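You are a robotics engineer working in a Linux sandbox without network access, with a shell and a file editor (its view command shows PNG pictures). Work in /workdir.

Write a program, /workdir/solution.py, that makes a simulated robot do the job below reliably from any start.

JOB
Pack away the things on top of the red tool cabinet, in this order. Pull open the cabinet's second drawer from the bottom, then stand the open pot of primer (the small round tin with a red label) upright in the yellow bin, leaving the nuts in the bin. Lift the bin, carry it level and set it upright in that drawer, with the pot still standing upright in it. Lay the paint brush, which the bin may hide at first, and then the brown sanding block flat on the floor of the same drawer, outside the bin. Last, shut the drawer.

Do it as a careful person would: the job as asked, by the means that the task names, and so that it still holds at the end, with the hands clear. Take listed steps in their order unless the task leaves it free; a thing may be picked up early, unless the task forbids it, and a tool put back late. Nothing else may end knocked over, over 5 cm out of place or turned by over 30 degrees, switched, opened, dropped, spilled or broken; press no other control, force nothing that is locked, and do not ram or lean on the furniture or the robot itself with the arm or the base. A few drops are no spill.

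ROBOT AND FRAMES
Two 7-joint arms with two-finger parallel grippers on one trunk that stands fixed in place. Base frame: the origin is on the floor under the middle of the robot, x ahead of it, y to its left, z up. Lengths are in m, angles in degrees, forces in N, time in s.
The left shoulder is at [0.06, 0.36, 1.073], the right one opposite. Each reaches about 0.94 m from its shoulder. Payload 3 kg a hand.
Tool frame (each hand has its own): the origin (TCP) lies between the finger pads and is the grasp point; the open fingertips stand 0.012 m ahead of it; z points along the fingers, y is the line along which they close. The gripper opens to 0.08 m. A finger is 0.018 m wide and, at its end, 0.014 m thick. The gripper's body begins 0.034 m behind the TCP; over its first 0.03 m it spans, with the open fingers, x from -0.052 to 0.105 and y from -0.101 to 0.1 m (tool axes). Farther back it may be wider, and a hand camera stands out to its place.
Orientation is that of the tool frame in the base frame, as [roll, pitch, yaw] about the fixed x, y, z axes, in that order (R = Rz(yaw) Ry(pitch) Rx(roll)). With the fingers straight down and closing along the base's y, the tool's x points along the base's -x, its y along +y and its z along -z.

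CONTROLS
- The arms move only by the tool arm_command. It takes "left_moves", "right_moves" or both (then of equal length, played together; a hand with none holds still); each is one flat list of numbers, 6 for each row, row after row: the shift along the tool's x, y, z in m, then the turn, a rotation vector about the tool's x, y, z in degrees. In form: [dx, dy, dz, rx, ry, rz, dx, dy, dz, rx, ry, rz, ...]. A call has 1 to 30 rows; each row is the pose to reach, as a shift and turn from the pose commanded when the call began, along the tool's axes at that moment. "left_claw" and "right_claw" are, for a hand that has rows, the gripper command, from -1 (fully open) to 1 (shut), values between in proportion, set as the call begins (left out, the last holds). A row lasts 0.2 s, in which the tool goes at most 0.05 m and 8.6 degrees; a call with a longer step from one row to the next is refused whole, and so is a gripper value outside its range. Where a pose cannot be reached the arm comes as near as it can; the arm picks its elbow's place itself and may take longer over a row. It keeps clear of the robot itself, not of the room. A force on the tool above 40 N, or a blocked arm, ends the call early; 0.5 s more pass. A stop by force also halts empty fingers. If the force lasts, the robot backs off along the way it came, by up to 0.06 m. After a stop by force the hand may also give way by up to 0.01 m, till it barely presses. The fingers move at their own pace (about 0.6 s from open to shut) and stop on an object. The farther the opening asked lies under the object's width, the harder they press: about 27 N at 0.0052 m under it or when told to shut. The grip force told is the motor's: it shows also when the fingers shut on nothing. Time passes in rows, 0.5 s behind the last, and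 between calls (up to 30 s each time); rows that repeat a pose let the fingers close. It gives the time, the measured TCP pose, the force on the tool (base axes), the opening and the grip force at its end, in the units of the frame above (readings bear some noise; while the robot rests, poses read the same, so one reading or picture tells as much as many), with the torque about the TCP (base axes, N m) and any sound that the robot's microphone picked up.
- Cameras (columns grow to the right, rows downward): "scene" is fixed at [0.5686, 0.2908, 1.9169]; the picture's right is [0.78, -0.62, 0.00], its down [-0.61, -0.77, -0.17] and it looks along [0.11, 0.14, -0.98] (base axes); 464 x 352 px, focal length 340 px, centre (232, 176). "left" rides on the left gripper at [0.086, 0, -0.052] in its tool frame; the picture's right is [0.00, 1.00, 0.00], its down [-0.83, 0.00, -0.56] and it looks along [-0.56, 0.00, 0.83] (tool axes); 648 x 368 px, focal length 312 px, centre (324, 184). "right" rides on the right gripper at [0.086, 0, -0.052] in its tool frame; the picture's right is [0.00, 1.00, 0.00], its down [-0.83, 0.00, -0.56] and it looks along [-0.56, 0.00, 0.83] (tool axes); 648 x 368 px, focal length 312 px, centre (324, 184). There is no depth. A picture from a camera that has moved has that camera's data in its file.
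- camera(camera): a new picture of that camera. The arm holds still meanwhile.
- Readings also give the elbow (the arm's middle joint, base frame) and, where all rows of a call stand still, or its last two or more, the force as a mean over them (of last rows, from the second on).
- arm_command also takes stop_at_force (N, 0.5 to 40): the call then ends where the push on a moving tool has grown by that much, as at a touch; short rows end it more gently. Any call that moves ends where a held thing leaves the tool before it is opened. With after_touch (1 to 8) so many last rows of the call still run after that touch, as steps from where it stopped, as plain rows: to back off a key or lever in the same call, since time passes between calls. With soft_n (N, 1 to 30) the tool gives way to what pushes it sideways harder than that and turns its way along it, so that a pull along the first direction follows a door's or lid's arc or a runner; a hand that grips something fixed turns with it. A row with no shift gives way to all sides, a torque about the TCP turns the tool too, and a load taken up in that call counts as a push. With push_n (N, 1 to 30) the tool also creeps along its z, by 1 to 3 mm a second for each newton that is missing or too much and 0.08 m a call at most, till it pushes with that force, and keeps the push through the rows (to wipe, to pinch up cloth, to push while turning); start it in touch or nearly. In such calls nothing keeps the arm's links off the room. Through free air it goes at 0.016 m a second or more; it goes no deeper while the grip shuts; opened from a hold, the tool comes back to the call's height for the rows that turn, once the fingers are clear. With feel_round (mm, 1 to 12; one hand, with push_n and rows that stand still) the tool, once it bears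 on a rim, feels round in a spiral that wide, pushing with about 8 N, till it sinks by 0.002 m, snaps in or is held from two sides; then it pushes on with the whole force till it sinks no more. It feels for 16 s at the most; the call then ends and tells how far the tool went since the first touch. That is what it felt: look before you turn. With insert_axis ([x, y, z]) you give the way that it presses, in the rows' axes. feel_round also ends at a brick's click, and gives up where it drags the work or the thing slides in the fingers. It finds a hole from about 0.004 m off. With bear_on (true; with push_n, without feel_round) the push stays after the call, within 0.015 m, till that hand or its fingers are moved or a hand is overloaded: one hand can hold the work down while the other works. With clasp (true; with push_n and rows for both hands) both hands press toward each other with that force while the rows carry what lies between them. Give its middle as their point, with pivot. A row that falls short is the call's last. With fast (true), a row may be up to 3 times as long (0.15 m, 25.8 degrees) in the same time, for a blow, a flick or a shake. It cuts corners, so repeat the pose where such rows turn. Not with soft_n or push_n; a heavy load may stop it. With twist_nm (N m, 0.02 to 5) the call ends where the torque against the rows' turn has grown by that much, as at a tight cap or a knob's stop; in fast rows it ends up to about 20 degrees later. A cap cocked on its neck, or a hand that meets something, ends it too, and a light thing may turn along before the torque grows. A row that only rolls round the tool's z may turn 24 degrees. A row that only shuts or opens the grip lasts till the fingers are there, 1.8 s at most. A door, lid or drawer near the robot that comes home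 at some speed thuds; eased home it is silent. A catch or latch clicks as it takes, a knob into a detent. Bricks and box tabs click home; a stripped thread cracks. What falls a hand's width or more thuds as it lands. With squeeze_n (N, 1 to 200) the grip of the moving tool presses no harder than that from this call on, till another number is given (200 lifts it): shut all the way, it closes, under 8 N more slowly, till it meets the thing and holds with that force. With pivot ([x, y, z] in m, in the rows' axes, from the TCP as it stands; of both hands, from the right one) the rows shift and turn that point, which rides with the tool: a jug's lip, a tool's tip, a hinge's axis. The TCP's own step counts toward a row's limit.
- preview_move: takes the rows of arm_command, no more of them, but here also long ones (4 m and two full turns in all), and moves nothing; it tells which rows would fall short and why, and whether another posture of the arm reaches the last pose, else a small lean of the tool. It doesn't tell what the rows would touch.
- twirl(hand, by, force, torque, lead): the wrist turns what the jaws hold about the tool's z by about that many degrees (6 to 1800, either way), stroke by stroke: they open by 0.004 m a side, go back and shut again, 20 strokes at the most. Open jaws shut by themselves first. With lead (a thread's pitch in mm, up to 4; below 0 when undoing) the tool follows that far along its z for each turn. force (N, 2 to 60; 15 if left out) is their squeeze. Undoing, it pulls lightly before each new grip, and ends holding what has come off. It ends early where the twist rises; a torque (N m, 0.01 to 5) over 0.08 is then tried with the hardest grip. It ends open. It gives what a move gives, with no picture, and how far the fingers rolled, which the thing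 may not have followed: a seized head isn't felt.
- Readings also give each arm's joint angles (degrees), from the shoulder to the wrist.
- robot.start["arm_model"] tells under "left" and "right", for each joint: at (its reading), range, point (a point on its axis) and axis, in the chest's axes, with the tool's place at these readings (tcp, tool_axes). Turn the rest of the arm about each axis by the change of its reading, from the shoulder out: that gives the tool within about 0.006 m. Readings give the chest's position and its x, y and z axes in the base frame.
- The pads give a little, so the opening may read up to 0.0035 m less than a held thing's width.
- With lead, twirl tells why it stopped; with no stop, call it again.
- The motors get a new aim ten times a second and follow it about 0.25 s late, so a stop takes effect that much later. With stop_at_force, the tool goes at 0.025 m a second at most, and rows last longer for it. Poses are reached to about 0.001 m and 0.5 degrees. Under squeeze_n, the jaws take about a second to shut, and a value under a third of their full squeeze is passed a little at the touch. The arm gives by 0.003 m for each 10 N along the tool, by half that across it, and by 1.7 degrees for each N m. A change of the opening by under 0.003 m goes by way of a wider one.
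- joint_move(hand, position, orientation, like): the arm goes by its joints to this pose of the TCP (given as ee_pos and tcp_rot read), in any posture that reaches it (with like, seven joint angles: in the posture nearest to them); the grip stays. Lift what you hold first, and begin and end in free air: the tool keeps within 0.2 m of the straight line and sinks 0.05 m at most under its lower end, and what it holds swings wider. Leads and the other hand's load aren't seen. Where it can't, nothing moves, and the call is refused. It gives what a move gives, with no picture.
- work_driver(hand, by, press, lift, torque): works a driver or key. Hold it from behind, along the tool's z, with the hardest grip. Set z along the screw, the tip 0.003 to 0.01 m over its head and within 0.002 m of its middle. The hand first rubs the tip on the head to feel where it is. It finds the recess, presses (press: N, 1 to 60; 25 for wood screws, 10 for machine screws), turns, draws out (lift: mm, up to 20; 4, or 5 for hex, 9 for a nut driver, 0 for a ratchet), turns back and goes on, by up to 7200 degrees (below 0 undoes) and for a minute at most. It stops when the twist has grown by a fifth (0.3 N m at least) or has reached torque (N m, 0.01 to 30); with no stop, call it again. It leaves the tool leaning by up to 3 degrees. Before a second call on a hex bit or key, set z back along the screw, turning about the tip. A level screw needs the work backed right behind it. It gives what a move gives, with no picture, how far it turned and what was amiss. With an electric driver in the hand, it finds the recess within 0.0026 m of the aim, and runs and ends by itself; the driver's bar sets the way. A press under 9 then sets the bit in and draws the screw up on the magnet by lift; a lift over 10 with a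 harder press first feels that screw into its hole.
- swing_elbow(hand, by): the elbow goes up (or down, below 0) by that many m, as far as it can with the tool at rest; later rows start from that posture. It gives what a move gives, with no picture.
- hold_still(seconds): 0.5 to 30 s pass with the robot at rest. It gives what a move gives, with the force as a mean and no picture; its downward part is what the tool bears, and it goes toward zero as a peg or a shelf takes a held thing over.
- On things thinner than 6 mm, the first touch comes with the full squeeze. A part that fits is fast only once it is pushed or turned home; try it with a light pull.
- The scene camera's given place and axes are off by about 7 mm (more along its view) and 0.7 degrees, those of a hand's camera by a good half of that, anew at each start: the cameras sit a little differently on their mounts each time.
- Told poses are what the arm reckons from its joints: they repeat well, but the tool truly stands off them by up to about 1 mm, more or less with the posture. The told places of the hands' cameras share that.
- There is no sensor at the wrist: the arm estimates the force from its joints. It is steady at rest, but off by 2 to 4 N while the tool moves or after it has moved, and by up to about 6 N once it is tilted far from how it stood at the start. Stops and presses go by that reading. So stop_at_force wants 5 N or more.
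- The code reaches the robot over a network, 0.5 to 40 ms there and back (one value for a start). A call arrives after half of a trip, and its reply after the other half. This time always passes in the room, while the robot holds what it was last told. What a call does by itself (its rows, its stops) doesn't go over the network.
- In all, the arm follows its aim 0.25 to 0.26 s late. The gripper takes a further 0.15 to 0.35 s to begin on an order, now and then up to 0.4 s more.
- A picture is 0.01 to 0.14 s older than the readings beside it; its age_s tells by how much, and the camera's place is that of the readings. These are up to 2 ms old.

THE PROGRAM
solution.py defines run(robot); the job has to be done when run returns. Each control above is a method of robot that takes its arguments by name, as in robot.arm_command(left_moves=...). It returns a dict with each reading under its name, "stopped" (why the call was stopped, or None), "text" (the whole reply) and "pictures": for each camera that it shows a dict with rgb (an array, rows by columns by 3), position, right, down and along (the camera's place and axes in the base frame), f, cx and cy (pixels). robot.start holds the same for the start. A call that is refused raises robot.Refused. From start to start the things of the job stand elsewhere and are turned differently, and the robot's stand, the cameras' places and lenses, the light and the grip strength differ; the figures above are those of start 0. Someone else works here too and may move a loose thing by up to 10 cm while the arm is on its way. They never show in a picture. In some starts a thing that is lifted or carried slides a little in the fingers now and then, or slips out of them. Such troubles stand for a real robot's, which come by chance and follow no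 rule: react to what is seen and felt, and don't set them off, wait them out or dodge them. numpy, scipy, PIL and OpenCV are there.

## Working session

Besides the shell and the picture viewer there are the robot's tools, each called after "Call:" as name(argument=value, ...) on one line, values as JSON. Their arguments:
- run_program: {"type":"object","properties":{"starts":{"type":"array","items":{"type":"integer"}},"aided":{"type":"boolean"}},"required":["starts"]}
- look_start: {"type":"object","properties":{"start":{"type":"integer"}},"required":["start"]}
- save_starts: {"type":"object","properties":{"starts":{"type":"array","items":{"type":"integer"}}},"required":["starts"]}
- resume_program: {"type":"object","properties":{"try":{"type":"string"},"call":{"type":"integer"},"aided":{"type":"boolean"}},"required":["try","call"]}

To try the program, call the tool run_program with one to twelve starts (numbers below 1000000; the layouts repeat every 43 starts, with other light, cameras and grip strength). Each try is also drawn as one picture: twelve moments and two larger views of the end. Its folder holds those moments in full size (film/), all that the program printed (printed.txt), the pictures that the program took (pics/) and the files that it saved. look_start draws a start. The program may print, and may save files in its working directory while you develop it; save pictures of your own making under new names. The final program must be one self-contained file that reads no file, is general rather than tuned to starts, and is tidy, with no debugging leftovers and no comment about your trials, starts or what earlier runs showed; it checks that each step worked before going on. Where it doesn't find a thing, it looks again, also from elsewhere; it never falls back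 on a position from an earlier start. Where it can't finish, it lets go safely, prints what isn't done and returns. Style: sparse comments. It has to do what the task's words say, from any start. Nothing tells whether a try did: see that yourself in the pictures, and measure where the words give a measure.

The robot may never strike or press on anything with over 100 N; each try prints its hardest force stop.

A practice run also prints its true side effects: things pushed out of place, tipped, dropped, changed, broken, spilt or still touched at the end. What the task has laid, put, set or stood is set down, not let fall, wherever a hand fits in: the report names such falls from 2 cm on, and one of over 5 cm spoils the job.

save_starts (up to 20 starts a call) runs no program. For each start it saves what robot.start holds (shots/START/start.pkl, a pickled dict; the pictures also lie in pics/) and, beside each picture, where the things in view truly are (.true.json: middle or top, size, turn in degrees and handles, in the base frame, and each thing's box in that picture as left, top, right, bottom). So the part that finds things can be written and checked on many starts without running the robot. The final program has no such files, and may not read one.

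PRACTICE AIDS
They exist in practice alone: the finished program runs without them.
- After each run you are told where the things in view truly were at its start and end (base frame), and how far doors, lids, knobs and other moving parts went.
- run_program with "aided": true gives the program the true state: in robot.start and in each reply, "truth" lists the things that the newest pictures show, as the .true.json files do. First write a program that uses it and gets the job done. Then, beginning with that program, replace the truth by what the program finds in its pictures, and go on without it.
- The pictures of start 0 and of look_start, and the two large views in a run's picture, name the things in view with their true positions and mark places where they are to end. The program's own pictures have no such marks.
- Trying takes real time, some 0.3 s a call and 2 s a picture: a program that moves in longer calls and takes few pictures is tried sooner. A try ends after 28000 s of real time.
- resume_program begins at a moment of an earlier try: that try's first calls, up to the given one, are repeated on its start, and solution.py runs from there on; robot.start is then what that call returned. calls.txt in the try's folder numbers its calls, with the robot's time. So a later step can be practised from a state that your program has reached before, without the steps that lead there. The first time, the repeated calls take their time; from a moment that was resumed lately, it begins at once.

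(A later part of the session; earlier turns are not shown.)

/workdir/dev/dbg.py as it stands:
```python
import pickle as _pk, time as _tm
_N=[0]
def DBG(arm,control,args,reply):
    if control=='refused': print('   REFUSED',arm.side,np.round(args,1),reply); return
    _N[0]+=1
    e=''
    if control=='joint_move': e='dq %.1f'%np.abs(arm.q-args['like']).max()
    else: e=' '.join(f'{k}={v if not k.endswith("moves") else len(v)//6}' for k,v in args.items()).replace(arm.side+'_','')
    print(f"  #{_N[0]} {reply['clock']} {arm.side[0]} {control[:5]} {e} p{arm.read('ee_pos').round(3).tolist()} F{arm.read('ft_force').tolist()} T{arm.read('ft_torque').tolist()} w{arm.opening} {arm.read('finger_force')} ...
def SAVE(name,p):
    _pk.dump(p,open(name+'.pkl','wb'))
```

View /workdir/dev/v.png

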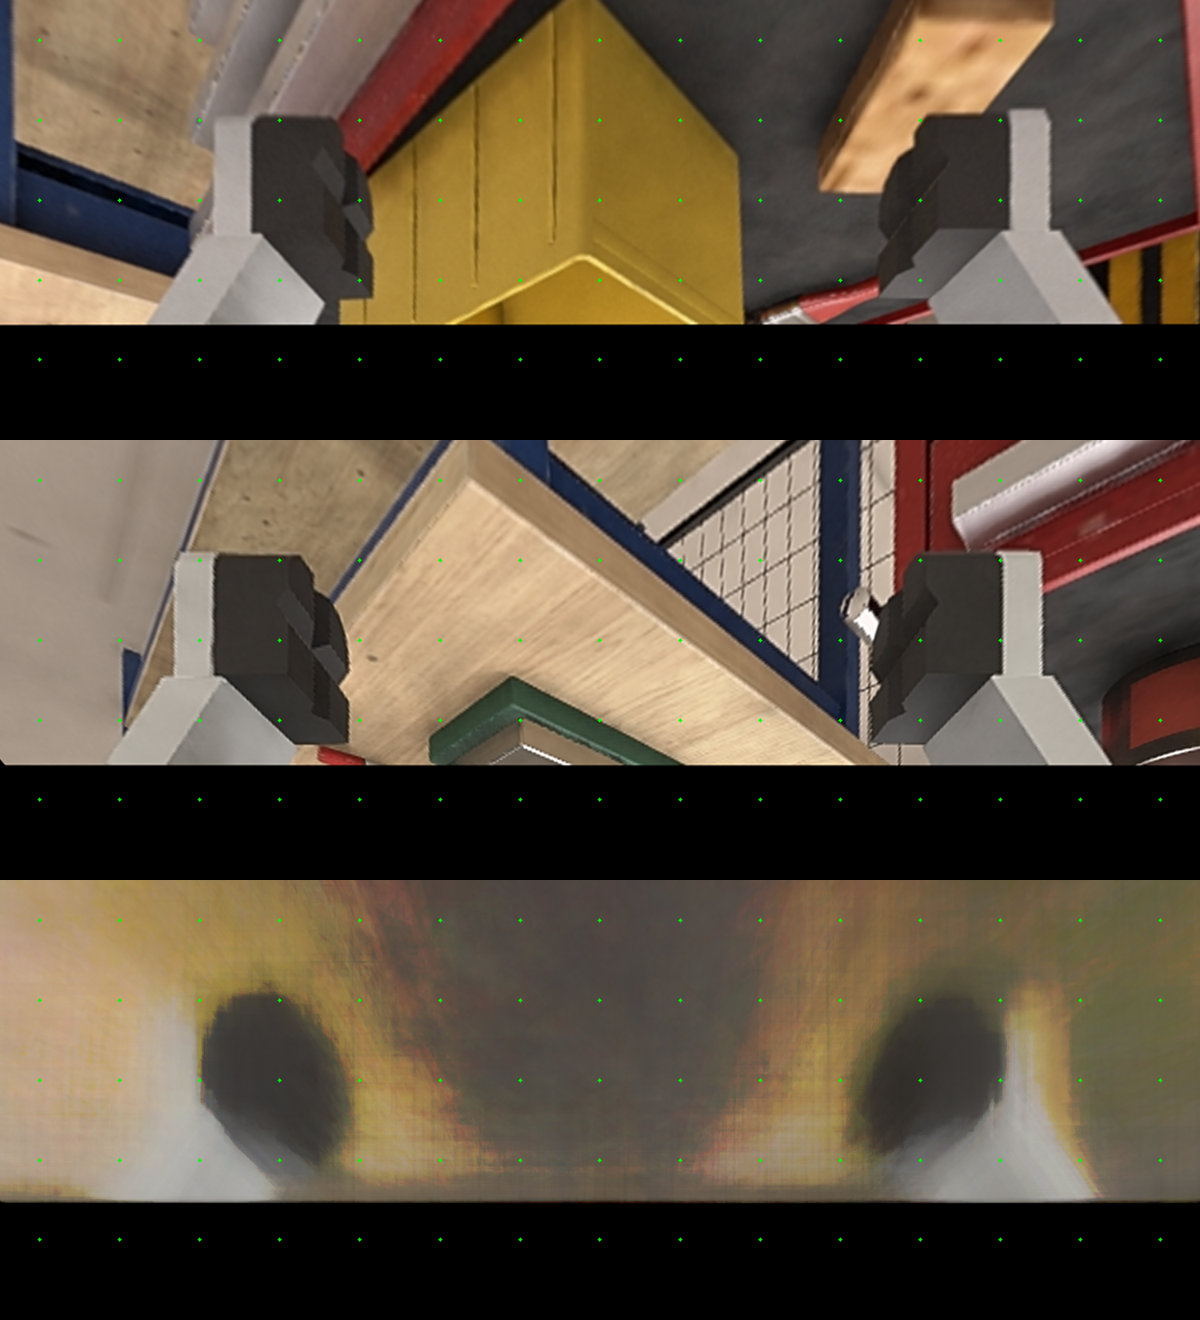

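```bash
cd /workdir; ls; ls dev runs; wc -l dev/*.py; cat dev/mk.sh
```

```text
dev
pics
runs
shots
solution.py
start0
dev:
base0.py
dbg.py
e1.py
e2.py
e3.py
e4.py
e5.py
expbase.py
m0.png
m1.png
m2.png
mk.sh
mont.py
ov.py
p0_head.py
p1_kin.py
p2_plan.py
p3_arm.py
reach.py
rect.py
summ.py
t1.py
t2.py
t3.py
util.py
v.png

runs:
002_start1
005_start4
006_start4
007_start4
008_start4
009_start4
010_start36
011_start36
012_start17
013_start17
   47 dev/base0.py
   11 dev/dbg.py
   13 dev/e1.py
   12 dev/e2.py
   32 dev/e3.py
   20 dev/e4.py
   20 dev/e5.py
   54 dev/expbase.py
   10 dev/mont.py
   19 dev/ov.py
   90 dev/p0_head.py
  123 dev/p1_kin.py
  166 dev/p2_plan.py
   84 dev/p3_arm.py
   15 dev/reach.py
   18 dev/rect.py
   23 dev/summ.py
   24 dev/t1.py
   18 dev/t2.py
   17 dev/t3.py
   31 dev/util.py
  847 total
cd /workdir/dev; cat p0_head.py p1_kin.py p2_plan.py p3_arm.py dbg.py expbase.py $1 > ../solution.py
```

```bash
cd /workdir/dev; cat p0_head.py p1_kin.py p2_plan.py p3_arm.py
```

```text
"""Packs the things on the red tool cabinet into its second drawer from the bottom."""
import itertools

import cv2
import numpy as np
from scipy.optimize import least_squares, minimize
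from scipy.spatial.transform import Rotation

UP = np.array([0.0, 0.0, 1.0])
SIDES = ("left", "right")


# ---------------------------------------------------------------- geometry

def unit(v):
    v = np.asarray(v, float)
    return v / np.linalg.norm(v, axis=-1, keepdims=True)


def pose(p=(0, 0, 0), R=None):
    T = np.eye(4)
    T[:3, 3] = p
    if R is not None:
        T[:3, :3] = R
    return T


def shift(x=0.0, y=0.0, z=0.0):
    return pose((x, y, z))


def turn(axis, degrees):
    i, j = {"x": (1, 2), "y": (2, 0), "z": (0, 1)}[axis]
    c, s = np.cos(np.radians(degrees)), np.sin(np.radians(degrees))
    T = np.eye(4)
    T[i, i], T[i, j], T[j, i], T[j, j] = c, -s, s, c
    return T


def flat(x, y, z, yaw):
    return shift(x, y, z) @ turn("z", yaw)


def inv(T):
    return pose(-T[:3, :3].T @ T[:3, 3], T[:3, :3].T)


def apply(T, points):
    return np.asarray(points, float) @ T[:3, :3].T + T[:3, 3]


def yaw_of(T):
    return np.degrees(np.arctan2(T[1, 0], T[0, 0]))


def wrap(degrees):
    return (degrees + 180.0) % 360.0 - 180.0


def gap(A, B):
    """Distance and angle between two poses."""
    cos = (np.trace(A[:3, :3].T @ B[:3, :3]) - 1) / 2
    return np.linalg.norm(A[:3, 3] - B[:3, 3]), np.degrees(np.arccos(np.clip(cos, -1, 1)))


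def between(A, B, step=0.03, angle=6.0):
    """Poses on the straight way from A (left out) to B."""
    d, a = gap(A, B)
    n = int(max(1, np.ceil(d / step), np.ceil(a / angle)))
    w = Rotation.from_matrix(A[:3, :3].T @ B[:3, :3]).as_rotvec()
    return [pose(A[:3, 3] + (B[:3, 3] - A[:3, 3]) * k / n,
                 A[:3, :3] @ Rotation.from_rotvec(w * k / n).as_matrix()) for k in range(1, n + 1)]


def through(poses, step=0.03, angle=6.0):
    return [poses[0]] + [T for A, B in zip(poses, poses[1:]) for T in between(A, B, step, angle)]


def balls(radius, *corners, counts):
    """A grid of balls (x, y, z, r) between two corners."""
    axes = [np.linspace(a, b, n) for a, b, n in zip(*corners, counts)]
    return np.array([(*p, radius) for p in itertools.product(*axes)])


def moved(T, body):
    return np.column_stack([apply(T, body[:, :3]), body[:, 3]])


DOWN = turn("y", 180)


# ---------------------------------------------------------------- the arms

LINKS = [(0, 0, 0), (0, 0, -1), (0, .316, 1), (.0825, 0, 1), (-.0825, .384, -1), (0, 0, 1), (.088, 0, 1)]
SIGN = np.array([1, 1, 1, -1, 1, -1, 1])
ZERO = np.array([0, 0, 0, 0, 0, 180, 45])
TOOL = shift(z=0.207) @ turn("z", 135)
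MIRROR = np.diag([1.0, -1.0, 1.0, 1.0])
LINK_BALLS = [
    [(0, -.075, 0, .062), (0, -.03, 0, .064), (0, 0, -.11, .065), (0, 0, -.17, .065)],
    [(0, 0, .03, .064), (0, 0, .075, .062), (0, -.06, .025, .06), (0, -.12, 0, .06), (0, -.175, 0, .06)],
    [(0, 0, -.09, .062), (.03, .02, -.05, .06), (.082, .06, 0, .058), (.082, .025, 0, .058)],
    [(0, 0, .025, .058), (0, 0, .06, .058), (-.082, .1, 0, .06), (-.045, .055, .015, .06)],
    [(0, 0, -.22, .06), (0, .04, -.18, .052), (0, .075, -.135, .036), (0, .085, -.095, .036),
     (0, .09, -.055, .04), (0, .082, 0, .052), (0, .035, 0, .052)],
    [(0, 0, -.005, .054), (.045, .02, 0, .052), (.088, .038, 0, .052), (.088, -.012, 0, .05)],
    [(0, 0, .075, .047), (.035, .035, .082, .028), (.052, .052, .085, .022)]]
HAND_BALLS = np.vstack([
    balls(.022, (0, -.08, -.056), (0, .08, -.056), counts=(1, 9, 1)),
    balls(.032, (0, -.072, -.086), (0, .072, -.086), counts=(1, 5, 1)),
    balls(.013, (-.042, -.009, -.055), (-.042, .009, -.072), counts=(1, 2, 2)),
    [(.094, 0, -.065, .021), (.066, 0, -.075, .012), (.045, 0, -.084, .012)]])


def finger_balls(opening):
    y = opening / 2
    return np.array([(0, s * (y + dy), z, r) for s in (-1, 1)
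                     for dy, z, r in ((.007, .003, .009), (.009, -.01, .011), (.014, -.026, .013))])


class Kinematics:
    """One arm, for batches of joint angles in degrees. The left arm mirrors the right one."""

    def __init__(self, side, start):
        model = start["arm_model"][side]
        self.flip = MIRROR if side == "left" else np.eye(4)
        self.shoulder = np.add(start["chest position"], model["point"][0])
        self.low, self.high = np.transpose(model["range"])

    def frames(self, q):
        angles = np.radians(np.atleast_2d(q) * SIGN + ZERO)
        c, s = np.cos(angles)[..., None], np.sin(angles)[..., None]
        F = np.zeros((len(angles), 8, 4, 4))
        F[:, :, 3, 3] = 1
        x, y, z = self.flip[:3, :3]
        p = self.shoulder
        for i, (a, d, twist) in enumerate(LINKS):
            if twist:
                y, z = twist * z, -twist * y
            p = p + a * x + d * z
            x, y = c[:, i] * x + s[:, i] * y, c[:, i] * y - s[:, i] * x
            F[:, i, :3, 0], F[:, i, :3, 1], F[:, i, :3, 2], F[:, i, :3, 3] = x, y, z, p
        F[:, 7] = F[:, 6] @ TOOL @ self.flip
        return F

    def tool(self, q):
        return self.frames(q)[0, 7]

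    def postures(self, T, count=48):
        """All postures that reach T, for a spread of angles of the last joint."""
        T = self.flip @ shift(*-self.shoulder) @ T @ self.flip @ inv(TOOL)
        q7 = np.radians(np.linspace(self.low[6] + 3, self.high[6] - 3, count) + ZERO[6])
        q7, branch = np.tile(q7, 2), np.repeat([1, -1], count)
        c, s = np.cos(q7)[:, None], np.sin(q7)[:, None]
        x6, z6 = c * T[:3, 0] - s * T[:3, 1], s * T[:3, 0] + c * T[:3, 1]
        y6 = -T[:3, 2]
        w = .088 * x6 - T[:3, 3]
        upper, fore = np.hypot(.316, .0825), np.hypot(.384, .0825)
        with np.errstate(invalid="ignore", divide="ignore"):
            inner = np.arccos((upper ** 2 + fore ** 2 - (w * w).sum(1)) / (2 * upper * fore))
            q4 = inner - np.pi - np.arctan2(.0825, .316) - np.arctan2(.0825, .384)
            across = .0825 - .0825 * np.cos(q4) - .316 * np.sin(q4)
            along = .0825 * np.sin(q4) - .316 * np.cos(q4) - .384
            wx, wy = (w * x6).sum(1), w @ y6
            q6 = np.arctan2(wx, wy) + branch * np.arccos(along / np.hypot(wx, wy))
            q6 = (q6 + np.pi / 3) % (2 * np.pi) - np.pi / 3
            c, s = np.cos(q6)[:, None], np.sin(q6)[:, None]
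            x5, z5, y5 = c * x6 - s * y6, s * x6 + c * y6, -z6
            q5 = -np.arctan2((w * y5).sum(1) / across, (w * x5).sum(1) / across)
        c, s = np.cos(q5)[:, None], np.sin(q5)[:, None]
        x4, z4 = c * x5 - s * y5, -s * x5 - c * y5
        c, s = np.cos(q4)[:, None], np.sin(q4)[:, None]
        x3, z3, y3 = c * x4 - s * z5, s * x4 + c * z5, -z4
        found = []
        for k in (1, -1):
            q1 = np.arctan2(k * z3[:, 1], k * z3[:, 0])
            q3 = np.arctan2(k * y3[:, 2], -k * x3[:, 2])
            found.append(np.column_stack([q1, k * np.arccos(np.clip(z3[:, 2], -1, 1)), q3, q4, q5, q6, q7]))
        q = (np.degrees(np.vstack(found)) - ZERO) * SIGN
        return q[self.slack(q) > 2]

    def slack(self, q):
        return np.minimum(q - self.low, self.high - q).min(-1)

    def jacobian(self, F):
        axes = F[:, :7, :3, 2] * (SIGN * self.flip[1, 1])[:, None]
        J = np.concatenate([np.cross(axes, F[:, 7:, :3, 3] - F[:, :7, :3, 3]), 0.3 * axes], 2)
        return J.transpose(0, 2, 1)

    def settle(self, q, T, rounds=4):
        """Newton steps from the postures q to the pose T: the new postures, and which of them arrived."""
        for k in range(rounds + 1):
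            F = self.frames(q)
            spin = np.cross(F[:, 7, :3, :3], T[:3, :3], axis=-2).sum(-1) / 2
            error = np.hstack([T[:3, 3] - F[:, 7, :3, 3], 0.3 * spin])
            if k == rounds:
                return q, np.linalg.norm(error, axis=1) < 4e-4
            J = self.jacobian(F)
            Jt = J.transpose(0, 2, 1)
            dq = np.degrees(Jt @ np.linalg.solve(J @ Jt + 2e-5 * np.eye(6), error[..., None]))[..., 0]
            q = q + dq / np.maximum(1, np.abs(dq).max(1, keepdims=True) / 20)

    def self_motion(self, q):
        return np.linalg.svd(self.jacobian(self.frames(q)))[2][:, -1]

    def body(self, q, extra):
        """Centres of the balls of the arm's links and of the balls `extra` that ride with the tool."""
        F = self.frames(q)
        parts = [np.array(b) for b in LINK_BALLS] + [extra]
        centres = [(F[:, i, :3, :3] @ b[:, :3].T + F[:, i, :3, 3:]) for i, b in enumerate(parts)]
        link = np.concatenate([np.full(len(b), i) for i, b in enumerate(parts)])
        return np.concatenate(centres, 2).transpose(0, 2, 1), np.concatenate([b[:, 3] for b in parts]), link


# ---------------------------------------------------------------- planning round obstacles

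def block(T, low, high, radius=0.0):
    """An upright box between two corners of the frame T, its plan grown by a radius."""
    low, high = np.array(low, float), np.array(high, float)
    return (*apply(T, (low + high) / 2), T[0, 0], T[1, 0], *(high - low) / 2, radius)


def distance(points, box):
    x, y, z, c, s, hx, hy, hz, radius = box
    dx, dy = points[..., 0] - x, points[..., 1] - y
    a, b = np.abs(c * dx + s * dy) - hx, np.abs(c * dy - s * dx) - hy
    plan = np.hypot(np.maximum(a, 0), np.maximum(b, 0)) + np.minimum(np.maximum(a, b), 0) - radius
    height = np.abs(points[..., 2] - z) - hz
    return np.hypot(np.maximum(plan, 0), np.maximum(height, 0)) + np.minimum(np.maximum(plan, height), 0)


def clearance(body, boxes):
    """The least gap between some balls and some boxes."""
    return min([(distance(body, box) - body[:, 3]).min() for box in boxes], default=1.0)


STAND = [block(pose(), (-.25, -.5, .695), (.168, .5, .742)),
         block(pose(), (0, 0, 0), (0, 0, .7), .08),
         block(pose(), (0, 0, 0), (0, 0, .08), .22),
         block(pose(), (-.2, 0, .7), (-.06, 0, 2.0), .055),
         block(pose(), (-.03, .36, .7), (.06, .36, .87), .085),
         block(pose(), (-.03, -.36, .7), (.06, -.36, .87), .085)]


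class Space:
    """Where one arm, with the given balls riding on its tool, is free to go."""

    def __init__(self, kin, boxes, other_arm, riding):
        self.kin, self.boxes, self.other_arm, self.riding = kin, boxes, other_arm, riding
        self.rng = np.random.default_rng(0)

    def room(self, q):
        """Spare distance of each posture; below zero it is not allowed."""
        q = np.atleast_2d(q)
        if not len(q):
            return np.zeros(0)
        centres, radii, link = self.kin.body(q, self.riding)
        radii = radii + np.where(link < 6, .012, np.where(link == 6, .005, 0))
        spare = np.minimum(0.08, (self.kin.slack(q) - 3) / 200)
        spare = np.minimum(spare, (q[:, 3] - 31) / 200)
        middle = (centres.max(0) + centres.min(0)) / 2
        spread = np.linalg.norm(centres - middle, axis=2).max(0) + radii + 0.08
        for box, first in [(b, 0) for b in self.boxes] + [(b, 2) for b in STAND]:
            near = (distance(middle, box) < spread) & (link >= first)
            if near.any():
                spare = np.minimum(spare, (distance(centres[:, near], box) - radii[near]).min(1))
        apart = np.linalg.norm(middle[:, None] - self.other_arm[:, :3], axis=2) - self.other_arm[:, 3]
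        i, j = np.nonzero(apart < spread[:, None] + .025)
        if len(i):
            d = np.linalg.norm(centres[:, i] - self.other_arm[j, :3], axis=2)
            spare = np.minimum(spare, (d - radii[i] - self.other_arm[j, 3] - .025).min(1))
        forearm = (link == 4) & (np.cumsum(link == 4) <= 3)
        for a, b, extra in ((link <= 1, link >= 5, 0.0), (forearm, link == 7, -.01)):
            A, B = centres[:, a], centres[:, b]
            d2 = (A * A).sum(2)[:, :, None] + (B * B).sum(2)[:, None] - 2 * A @ B.transpose(0, 2, 1)
            d = np.sqrt(np.maximum(d2, 0)) - radii[a][:, None] - radii[b] - extra
            spare = np.minimum(spare, d.min((1, 2)))
        return spare

    @staticmethod
    def strain(spare):
        return (1 - np.clip(spare / 0.06, 0, 1)) ** 2

    def postures(self, T, count=72):
        q = self.kin.postures(T, count)
        return q[self.room(q) > 0]

    def follow(self, starts, path, prices=None, width=20, swing=7.0):
        """Beam search for postures along a path of tool poses: a list of (cost, postures), best first."""
        q = np.atleast_2d(starts)
        cost = np.zeros(len(q)) if prices is None else np.array(prices, float)
        trails = q[:, None]
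        for T in path[1:]:
            if not len(q):
                break
            drift = self.kin.self_motion(q)
            steps = (0, -swing, swing) if swing else (0,)
            parent = np.tile(np.arange(len(q)), len(steps))
            new, arrived = self.kin.settle(np.vstack([q + s * drift for s in steps]), T)
            change = np.linalg.norm(new - q[parent], axis=1)
            keep = arrived & (change < 32)
            new, parent, change = new[keep], parent[keep], change[keep]
            spare = self.room(new)
            total = cost[parent] + (self.strain(spare) + (change / 25) ** 2) / len(path)
            order = np.argsort(total)
            order = order[spare[order] > 0]
            cell = 9.0
            while True:
                distinct = np.sort(np.unique(np.floor(new[order] / cell), axis=0, return_index=True)[1])
                if len(distinct) <= width or cell > 100:
                    break
                cell *= 1.4
            order = order[distinct][:width]
            q, cost = new[order], total[order]
            trails = np.concatenate([trails[parent[order]], q[:, None]], 1)
        return [(cost[i], trails[i]) for i in np.argsort(cost)]

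    def line(self, a, b):
        sweep = np.radians(np.abs(b - a)) @ [.8, .8, .55, .55, .28, .28, .16]
        return np.linspace(a, b, int(sweep / 0.025) + 2)

    def route(self, start, goals, effort=500):
        """A free way in joint space to one of the goals, as a list of postures, or None."""
        goals = np.atleast_2d(goals)
        goals = goals[np.argsort(np.linalg.norm(goals - start, axis=1))]
        ends = np.vstack([start, goals])
        allowance = np.minimum(self.room(ends) - .003, .012)

        def free(a, b):
            q = self.line(a, b)
            need = (allowance + np.linalg.norm(q[:, None] - ends, axis=2) / 1500).min(1)
            good = self.room(q) >= np.minimum(need, .012)
            return q, len(q) if good.all() else int(np.argmin(good))

        def joined(a, b):
            q, n = free(a, b)
            return n == len(q)

        def grow(tree, target):
            nodes, parents = tree
            i = int(np.argmin(np.linalg.norm(np.array(nodes) - target, axis=1)))
            q, n = free(nodes[i], target)
            if n < len(q) and n < 5:
                return False, False
            nodes.append(q[-1] if n == len(q) else q[n - 3])
            parents.append(i)
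            return True, n == len(q)

        def trail(tree):
            i, out = len(tree[0]) - 1, []
            while i >= 0:
                out.append(tree[0][i])
                i = tree[1][i]
            return out

        for goal in goals[:3]:
            if joined(start, goal):
                return [start, goal]
        trees = ([start], [-1]), (list(goals), [-1] * len(goals))
        for k in range(effort):
            a, b = trees[k % 2], trees[1 - k % 2]
            centre = a[0][self.rng.integers(len(a[0]))]
            target = np.clip(centre + self.rng.normal(0, 28, 7), self.kin.low + 8, self.kin.high - 8)
            if grow(a, target)[0] and grow(b, a[0][-1])[1]:
                way = trail(trees[0])[::-1] + trail(trees[1])[1:]
                break
        else:
            return None
        for _ in range(60):
            if len(way) < 3:
                break
            i, j = np.sort(self.rng.choice(len(way) - 1, 2, replace=False))
            a = way[i] + (way[i + 1] - way[i]) * self.rng.choice([0, self.rng.random()])
            b = way[j + 1] + (way[j] - way[j + 1]) * self.rng.choice([0, self.rng.random()])
            if joined(a, b):
                way = way[:i + 1] + [a, b] + way[j + 1:]
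                way = way[:1] + [q for p, q in zip(way, way[1:]) if np.abs(p - q).max() > 1e-6]
        return way


# ---------------------------------------------------------------- driving the robot

class Trouble(Exception):
    """A step did not work out."""


class Arm:
    """One arm of the real robot. `readings` is shared and always holds the newest reply."""

    def __init__(self, robot, side, readings):
        self.robot, self.side, self.readings = robot, side, readings
        self.kin = Kinematics(side, robot.start)
        self.load = np.zeros((0, 4))

    def read(self, name):
        return np.array(self.readings[f"{self.side}_{name}"], float)

    @property
    def q(self):
        return self.read("joint angles")

    @property
    def T(self):
        return pose(self.read("ee_pos"), Rotation.from_euler("xyz", self.read("tcp_rot"), degrees=True).as_matrix())

    @property
    def opening(self):
        return float(self.read("grip_width"))

    def riding(self, opening=None):
        return np.vstack([HAND_BALLS, finger_balls(self.opening if opening is None else opening), self.load])

    def body(self):
        centres, radii, _ = self.kin.body(self.q, self.riding())
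        return np.column_stack([centres[0], radii])

    def call(self, control, **arguments):
        reply = getattr(self.robot, control)(**arguments)
        self.readings.update(reply)
        DBG(self, control, arguments, reply)
        return reply["stopped"]

    def rows(self, poses, **options):
        """Plays tool poses as rows; tells why it stopped early, if it did."""
        for i in range(0, len(poses), 30):
            back, rows = inv(self.T), []
            for T in poses[i:i + 30]:
                D = back @ T
                rows += [*D[:3, 3], *Rotation.from_matrix(D[:3, :3]).as_rotvec(degrees=True)]
            stopped = self.call("arm_command", **{self.side + "_moves": [float(v) for v in rows]}, **options)
            if stopped:
                return stopped
        return None

    def slide(self, T, step=0.02, angle=4.0, **options):
        return self.rows(between(self.T, T, step, angle), **options)

    def grip(self, opening, **options):
        claw = float(np.clip(1 - opening / 0.04, -1, 1))
        self.call("arm_command", **{self.side + "_moves": [0.0] * 24, self.side + "_claw": claw}, **options)

    def step(self, q, depth=0):
        T = self.kin.tool(q)
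        try:
            return self.call("joint_move", hand=self.side, position=T[:3, 3].tolist(), like=q.tolist(),
                             orientation=Rotation.from_matrix(T[:3, :3]).as_euler("xyz", degrees=True).tolist())
        except self.robot.Refused as refusal:
            DBG(self, "refused", q, refusal)
            if depth == 2:
                raise Trouble(f"the {self.side} arm refused a move: {refusal}")
            return self.step((self.q + q) / 2, depth + 1) or self.step(q, depth + 1)

    def travel(self, way):
        """Runs along a way in joint space, in pieces short enough for the robot to keep to it."""
        for a, b in zip(way, way[1:]):
            tips = self.kin.frames(np.linspace(a, b, 9))[:, 7, :3, 3]
            length = np.linalg.norm(np.diff(tips, axis=0), axis=1).sum()
            n = int(np.ceil(max(length / 0.16, np.abs(b - a).max() / 40, 1e-3)))
            for q in np.linspace(a, b, n + 1)[1:]:
                stopped = self.step(q)
                if stopped:
                    raise Trouble(f"the {self.side} arm was stopped: {stopped}")
```

```bash
cd /workdir/dev; cat dbg.py expbase.py e3.py e4.py e5.py util.py
```

```text
import pickle as _pk, time as _tm
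_N=[0]
def DBG(arm,control,args,reply):
    if control=='refused': print('   REFUSED',arm.side,np.round(args,1),reply); return
    _N[0]+=1
    e=''
    if control=='joint_move': e='dq %.1f'%np.abs(arm.q-args['like']).max()
    else: e=' '.join(f'{k}={v if not k.endswith("moves") else len(v)//6}' for k,v in args.items()).replace(arm.side+'_','')
    print(f"  #{_N[0]} {reply['clock']} {arm.side[0]} {control[:5]} {e} p{arm.read('ee_pos').round(3).tolist()} F{arm.read('ft_force').tolist()} T{arm.read('ft_torque').tolist()} w{arm.opening} {arm.read('finger_force')} q{arm.q.round().astype(int).tolist()}",reply['stopped'] or '', *[l for l in reply['text'].split('\n') if 'sound' in l or 'heard' in l or 'microphone' in l])
def SAVE(name,p):
    _pk.dump(p,open(name+'.pkl','wb'))
def cabinet_boxes(C,out=0.0):
    b=[block(C,(.028,-.342,.05),(.49,.342,.96)),
       block(C,(.028,-.342,.9),(.042,.342,.974)),block(C,(.476,-.342,.9),(.49,.342,.974)),
       block(C,(.028,-.342,.9),(.49,-.328,.974)),block(C,(.028,.328,.9),(.49,.342,.974)),
       block(C,(.08,-.41,.86),(.44,-.34,.95)),
       block(C,(-.225,-2,.8),(.52,-.5,.9)),block(C,(-.2,-2,0),(.5,-.53,.8)),block(C,(-.12,-1.2,.8),(.45,-.64,1.6)),
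       block(C,(.02,.54,0),(.6,1.5,2.2)),block(C,(.62,-2,0),(.8,2,2.5))]
    for z in (.922,.829,.735,.641,.315): b.append(block(C,(-.005,-.29,z-.013),(.03,.29,z+.013)))
    D=C@shift(x=-out)
    b+=[block(D,(-.005,-.29,.533),(.03,.29,.559))]
    if out: b+=[block(D,(.028,-.315,.33),(.046,.315,.56)),block(D,(.03,-.31,.33),(.45,-.29,.55)),block(D,(.03,.29,.33),(.45,.31,.55)),block(D,(.03,-.31,.3),(.45,.31,.335))]
    return b
class X:
    def __init__(s,robot):
        s.robot=robot; s.rd=dict(robot.start); s.arms={h:Arm(robot,h,s.rd) for h in SIDES}
        s.T={}; s.upd(robot.start)
        t=s.T['fifth tool cabinet drawer']; ax=np.array(t['axis']); h=np.array(t['handles'][0])-ax*t['now']
        s.C=flat(h[0],h[1],0,np.round(np.degrees(np.arctan2(-ax[1],-ax[0])))); s.out=t['now']
        s.extra=[block(s.C,(.05,-.3,.96),(.45,.3,1.09))]
    def upd(s,rep):
        tr=rep.get('truth',[])
        if isinstance(tr,dict): tr=[t for v in tr.values() for t in (v['things'] if isinstance(v,dict) else v)]
        for t in tr:
            if 'top' not in t: s.T[t['name']]=t
    def space(s,h,things=True,fingers=True):
        a=s.arms[h]; o=s.arms['left' if h=='right' else 'right']
        return Space(a.kin,cabinet_boxes(s.C,s.out)+(s.extra if things else []),o.body(),a.riding() if fingers else HAND_BALLS)
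    def go(s,h,T,things=True):
        a=s.arms[h]; sp=s.space(h,things); G=sp.postures(T,150); r=sp.room(G); G=G[r>r.max()*.6]
        way=sp.route(a.q,G); a.travel(way)
    def pic(s,c,name):
        rep=s.robot.camera(camera=c); _N[0]+=1; s.upd(rep); p=rep['pictures'][c]; SAVE(name,p); cv2.imwrite(name+'.png',p['rgb'][:,:,::-1]); return p
    def tell(s,*names):
        s.upd(s.robot.camera(camera='scene')); _N[0]+=1
        for n in names: print('TRUTH',{k:v for k,v in s.T[n].items() if k in('name','centre','yaw','tilt','now','foot_top_z')})
def lookT(cam,target,right):
    a=unit(np.asarray(target,float)-cam); y=np.asarray(right,float); y=unit(y-a*(y@a)); d=np.cross(a,y)
    C=np.column_stack([y,d,a]); T=np.column_stack([[0,1,0],unit([-.828,0,-.561]),unit([-.561,0,.828])])
    R=C@T.T
    return pose(np.asarray(cam)-R@np.array([.086,0,-.052]),R)
def best_stroke(x,cands,things=True,swing=0,boxes=None,fingers=False):
    res=[]
    for h,path,info in cands:
        sp=x.space(h,things,fingers)
        if boxes is not None: sp.boxes=boxes
        if not len(sp.postures(path[-1],24)): continue
        S=sp.postures(path[0],36)
        if not len(S): continue
        tr=sp.follow(S,path,swing=swing)
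        if tr: res.append((tr[0][0],h,path,tr[0][1],info))
    res.sort(key=lambda r:r[0]); print(len(res),'of',len(cands),[(round(r[0],2),r[1],r[4]) for r in res[:5]])
    return res
def goq(x,h,q,things=True):
    a=x.arms[h]; a.travel(x.space(h,things).route(a.q,q))
def run(robot):
    x=X(robot); C=x.C
    x.go('left',flat(.35,.45,1.25,0)@DOWN)
    c=[]
    for h in SIDES:
      for v in (-.2,-.1,0,.1,.2):
        for al in (-30,0,30):
          for cam in (90,-90):
            G=C@shift(0,v,.545)@turn('z',al)@turn('y',98)@turn('z',cam+90)@turn('z',90)
            c.append((h,through([G@shift(z=-.04),G,shift(*(-.13*C[:3,0]))@G]),(v,al,cam)))
    print(c[0][1][0].round(2))
    r=best_stroke(x,c); _,h,path,qs,info=r[0]; a=x.arms[h]
    a.grip(.06); goq(x,h,qs[0]); x.pic(h,'a'); G=path[0]@shift(z=.04)
    a.slide(G,stop_at_force=10); a.grip(0); x.pic(h,'b')
    for d in (.005,.015,.04,.08,.13): a.slide(shift(*(-d*C[:3,0]))@G)
    print('pred',qs[-1].round())
    a.grip(.06); a.slide(a.T@shift(z=-.03)); x.tell('fifth tool cabinet drawer'); x.out=x.T['fifth tool cabinet drawer']['now']
    x.pic(h,'c'); a.grip(0)
    c=[]
    for h2 in [h]:
      for v in (-.2,-.1,0,.1,.2):
        for l1 in (0,15,30):
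          for cam in (0,180):
            P=lambda u,z,l: C@shift(u,v,z)@turn('y',l)@DOWN@turn('z',cam)
            c.append((h2,through([P(.068-x.out,.61,-10),P(.068-x.out,.548,-10),P(.055-.34,.548,l1)]),(v,l1,cam)))
    r=best_stroke(x,c,boxes=cabinet_boxes(C)); _,h,path,qs,info=r[0]
    goq(x,h,qs[0]); x.pic(h,'d'); a.slide(path[3],stop_at_force=8); x.pic(h,'e')
    for T in path[4::2]+[path[-1]]: a.slide(T)
    print('pred',qs[-1].round()); x.tell('fifth tool cabinet drawer'); x.out=x.T['fifth tool cabinet drawer']['now']
    a.slide(shift(*(C[:3,0]*.02+UP*.06))@a.T); x.pic(h,'f')
    x.go(h,lookT(apply(C,(-.17,0,.85)),apply(C,(-.17,0,.3)),C[:3,1])); x.pic(h,'g')
    x.go(h,flat(.35,-.45 if h=='right' else .45,1.25,0)@DOWN); x.pic('scene','h')
def ft(a,n):
    a.call('hold_still',seconds=.5)
def run(robot):
    x=X(robot); C=x.C; a=x.arms['left']; h='left'
    x.go('right',flat(.3,-.3,1.25,0)@DOWN)
    p=np.array(x.T['primer pot']['centre']); b=np.array(x.T['nut bin']['centre'])
    G=flat(p[0],p[1],1.034-.006,-45)@shift(y=.049)@DOWN
    a.grip(.04); x.go(h,shift(z=.1)@G); x.pic(h,'a'); a.slide(G,stop_at_force=10); a.grip(0); x.pic(h,'b'); x.tell('primer pot')
    a.slide(shift(z=.03)@G,step=.01); x.pic(h,'c'); x.tell('primer pot'); ft(a,1)
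    a.slide(shift(z=.16)@G); x.tell('primer pot'); a.call('hold_still',seconds=5); x.tell('primer pot')
    P=flat(b[0],b[1]+.049,1.046-.008,0)@DOWN
    x.extra=[]; x.go(h,shift(z=.148)@P); x.tell('primer pot'); x.pic(h,'d')
    a.slide(shift(z=.02)@P); x.tell('primer pot'); x.pic(h,'e')
    a.slide(shift(z=-.002)@P,stop_at_force=6); x.tell('primer pot'); a.grip(.025); x.tell('primer pot','nut bin'); x.pic(h,'f')
    a.slide(shift(z=.1)@P)
    G=flat(b[0]-.071,b[1],1.085-.012,90)@DOWN
    x.go(h,shift(z=.06)@G); x.pic(h,'g'); a.slide(G,stop_at_force=10); a.grip(0); x.tell('primer pot','nut bin'); x.pic(h,'h')
    for z in (.01,.02,.03,.05):
        a.slide(shift(z=z)@G,step=.005); x.tell('primer pot','nut bin')
    x.pic(h,'i'); a.call('hold_still',seconds=5); x.tell('primer pot','nut bin')
def run(robot):
    x=X(robot); C=x.C
    t=x.T['paint brush']; B=flat(*t['centre'][:2],.96,t['yaw'])
    h='left' if np.hypot(*(B[:2,3]-[.06,.36]))<np.hypot(*(B[:2,3]-[.06,-.36])) else 'right'; a=x.arms[h]
    o='left' if h=='right' else 'right'
    x.go(o,flat(.3,-.3 if o=='right' else .3,1.25,0)@DOWN)
    b=x.T['nut bin']; x.extra=[block(flat(*b['centre'][:2],0,b['yaw']),(-.075,-.118,.96),(.075,.118,1.085))]
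    p=apply(B,(.045,0,.016)); d=p-a.kin.shoulder; az=np.degrees(np.arctan2(d[1],d[0]))
    c=[]
    for tilt in (45,50,55):
      for da in (-10,0,10):
        G=flat(*p,az+da)@turn('y',180-tilt)@turn('z',180)@shift(.009,0,-.012)
        back=-unit([d[0],d[1],0])
        c.append((h,through([shift(*(back*.01+UP*.03))@G,G,shift(*(back*.06))@G]),(tilt,da,G)))
    r=best_stroke(x,[(u,v,w[:2]) for u,v,w in c],boxes=cabinet_boxes(C)[6:]); _,h,path,qs,info=r[0]; G=[w[2] for u,v,w in c if w[:2]==info][0]
    print(G.round(2),qs.round()); a.grip(0)
    goq(x,h,qs[0]); x.pic(h,'a'); a.slide(shift(z=.008)@G); a.slide(shift(z=-.008)@G,stop_at_force=5,step=.004); x.pic(h,'b'); x.tell('paint brush')
    for k in range(3):
        a.slide(shift(*(back*.02))@a.T,step=.005,push_n=6,insert_axis=(a.T[:3,:3].T@-UP).tolist()); x.tell('paint brush')
    x.pic(h,'c'); a.slide(shift(z=.04)@a.T); x.pic(h,'d'); x.tell('paint brush')
import json,pickle,numpy as np,cv2
def truth(s,d='shots'):
    T={}
    for c in ['left','right','scene']:
        for t in json.load(open(f'/workdir/{d}/{s}/pics/000_{c}.true.json'))['things']:
            if 'top' in t: T['binfloor']=t
            else: T[t['name']]=t
    return T
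def start(s): return pickle.load(open(f'/workdir/shots/{s}/start.pkl','rb'))
def cab(s):
    t=truth(s)['fifth tool cabinet drawer']; a=np.round(np.degrees(np.arctan2(-t['axis'][1],-t['axis'][0])))
    return np.array(t['handles'][0][:2]),a
def tobase(s,P):
    o,a=cab(s); c,sn=np.cos(np.radians(a)),np.sin(np.radians(a)); P=np.asarray(P,float)
    return np.stack([o[0]+c*P[...,0]-sn*P[...,1],o[1]+sn*P[...,0]+c*P[...,1],P[...,2]],-1)
def proj(p,P):
    d=np.asarray(P,float)-p['position']; z=d@p['along']
    z=np.where(z>0.01,z,np.nan)
    return np.stack([p['cx']+p['f']*(d@p['right'])/z,p['cy']+p['f']*(d@p['down'])/z],-1)
def ray(p,u,v):
    return np.array(p['along'])+np.array(p['right'])*(u-p['cx'])/p['f']+np.array(p['down'])*(v-p['cy'])/p['f']
def hit(p,u,v,z,ax=2):
    r=ray(p,u,v); return p['position']+r*(z-p['position'][ax])/r[ax]
def tri(obs):
    A=np.zeros((3,3)); b=np.zeros(3)
    for p,u,v in obs:
        r=ray(p,u,v); r/=np.linalg.norm(r); M=np.eye(3)-np.outer(r,r); A+=M; b+=M@p['position']
    return np.linalg.solve(A,b)
def loadpic(f):
    if f.endswith('.pkl'): return pickle.load(open(f,'rb'))
    p={k:(np.array(v) if isinstance(v,list) else v) for k,v in json.load(open(f[:-4]+'.json')).items()}; p['rgb']=cv2.imread(f)[:,:,::-1].copy(); return p
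```

```bash
cd /workdir; cat dev/mont.py; python dev/mont.py dev/m0.png 3 1.3 shots/{0,1,2,3,4,5,9,17,29}/pics/000_scene.png; ls shots/0 shots/0/pics runs/008_start4 runs/008_start4/pics; cat shots/0/pics/000_scene.true.json | head -c 3500
```

```text
import sys,cv2,numpy as np
out,cols,scale=sys.argv[1],int(sys.argv[2]),float(sys.argv[3])
ims=[]
for f in sys.argv[4:]:
    im=cv2.resize(cv2.imread(f),None,fx=scale,fy=scale,interpolation=cv2.INTER_AREA if scale<1 else cv2.INTER_CUBIC)
    cv2.putText(im,'/'.join(f.split('/')[-3:]).replace('runs/','').replace('/pics','')[:-4],(3,12),0,0.4,(0,255,0),1); ims.append(im)
h=max(i.shape[0] for i in ims); w=max(i.shape[1] for i in ims)
W=np.zeros((h*((len(ims)+cols-1)//cols),w*cols,3),np.uint8)
for k,i in enumerate(ims): W[k//cols*h:k//cols*h+i.shape[0],k%cols*w:k%cols*w+i.shape[1]]=i
cv2.imwrite(out,W)
runs/008_start4:
a.pkl
a.png
b.pkl
b.png
c.pkl
c.png
calls.txt
d.pkl
d.png
e.pkl
e.png
f.pkl
f.png
film
film.png
pics
printed.txt
solution.py

runs/008_start4/pics:
000_left.json
000_left.png
000_right.json
000_right.png
000_scene.json
000_scene.png
013_left.json
013_left.png
017_left.json
017_left.png
026_scene.json
026_scene.png
027_left.json
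027_left.png
035_left.json
035_left.png
038_left.json
038_left.png
045_scene.json
045_scene.png
047_left.json
047_left.png

shots/0:
pics
start.pkl

shots/0/pics:
000_left.json
000_left.png
000_left.true.json
000_right.json
000_right.png
000_right.true.json
000_scene.json
000_scene.png
000_scene.true.json
{"time_s": 0.0, "things": [{"name": "fifth tool cabinet drawer", "centre": [0.682, 0.399, 0.433], "handles": [[0.571, 0.288, 0.538]], "moves": "slides", "axis": [-0.71, -0.71, 0.0], "now": 0.0, "shut_open": [0.0, 0.375]}, {"name": "primer pot", "centre": [0.947, 0.402, 0.997], "size": [0.104, 0.101, 0.074], "yaw": -55.0, "tilt": 0, "foot_top_z": [0.96, 1.034], "box": [294, 98, 336, 142]}, {"name": "nut bin", "top": [0.643, 0.395, 0.964], "size": [0.136, 0.221], "yaw": 41.0}, {"name": "nut bin", "centre": [0.643, 0.395, 1.022], "size": [0.15, 0.235, 0.125], "yaw": 41.0, "tilt": 0, "foot_top_z": [0.96, 1.085], "handles": [[0.719, 0.308, 1.025]], "box": [179, 148, 283, 224]}, {"name": "paint brush", "centre": [0.793, 0.643, 0.968], "size": [0.22, 0.051, 0.017], "yaw": -46.0, "tilt": 0, "foot_top_z": [0.96, 0.977], "handles": [[0.749, 0.69, 0.968]], "box": [180, 86, 256, 107]}, {"name": "sanding block", "centre": [0.561, 0.606, 0.975], "size": [0.11, 0.062, 0.03], "yaw": 178.0, "tilt": 0, "foot_top_z": [0.96, 0.99], "box": [139, 131, 184, 171]}, {"name": "nut", "centre": [0.629, 0.475, 0.968], "size": [0.019, 0.016, 0.008], "yaw": -98.0, "tilt": 0, "foot_top_z": [0.964, 0.972], "box": [206, 169, 213, 176]}]}
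```

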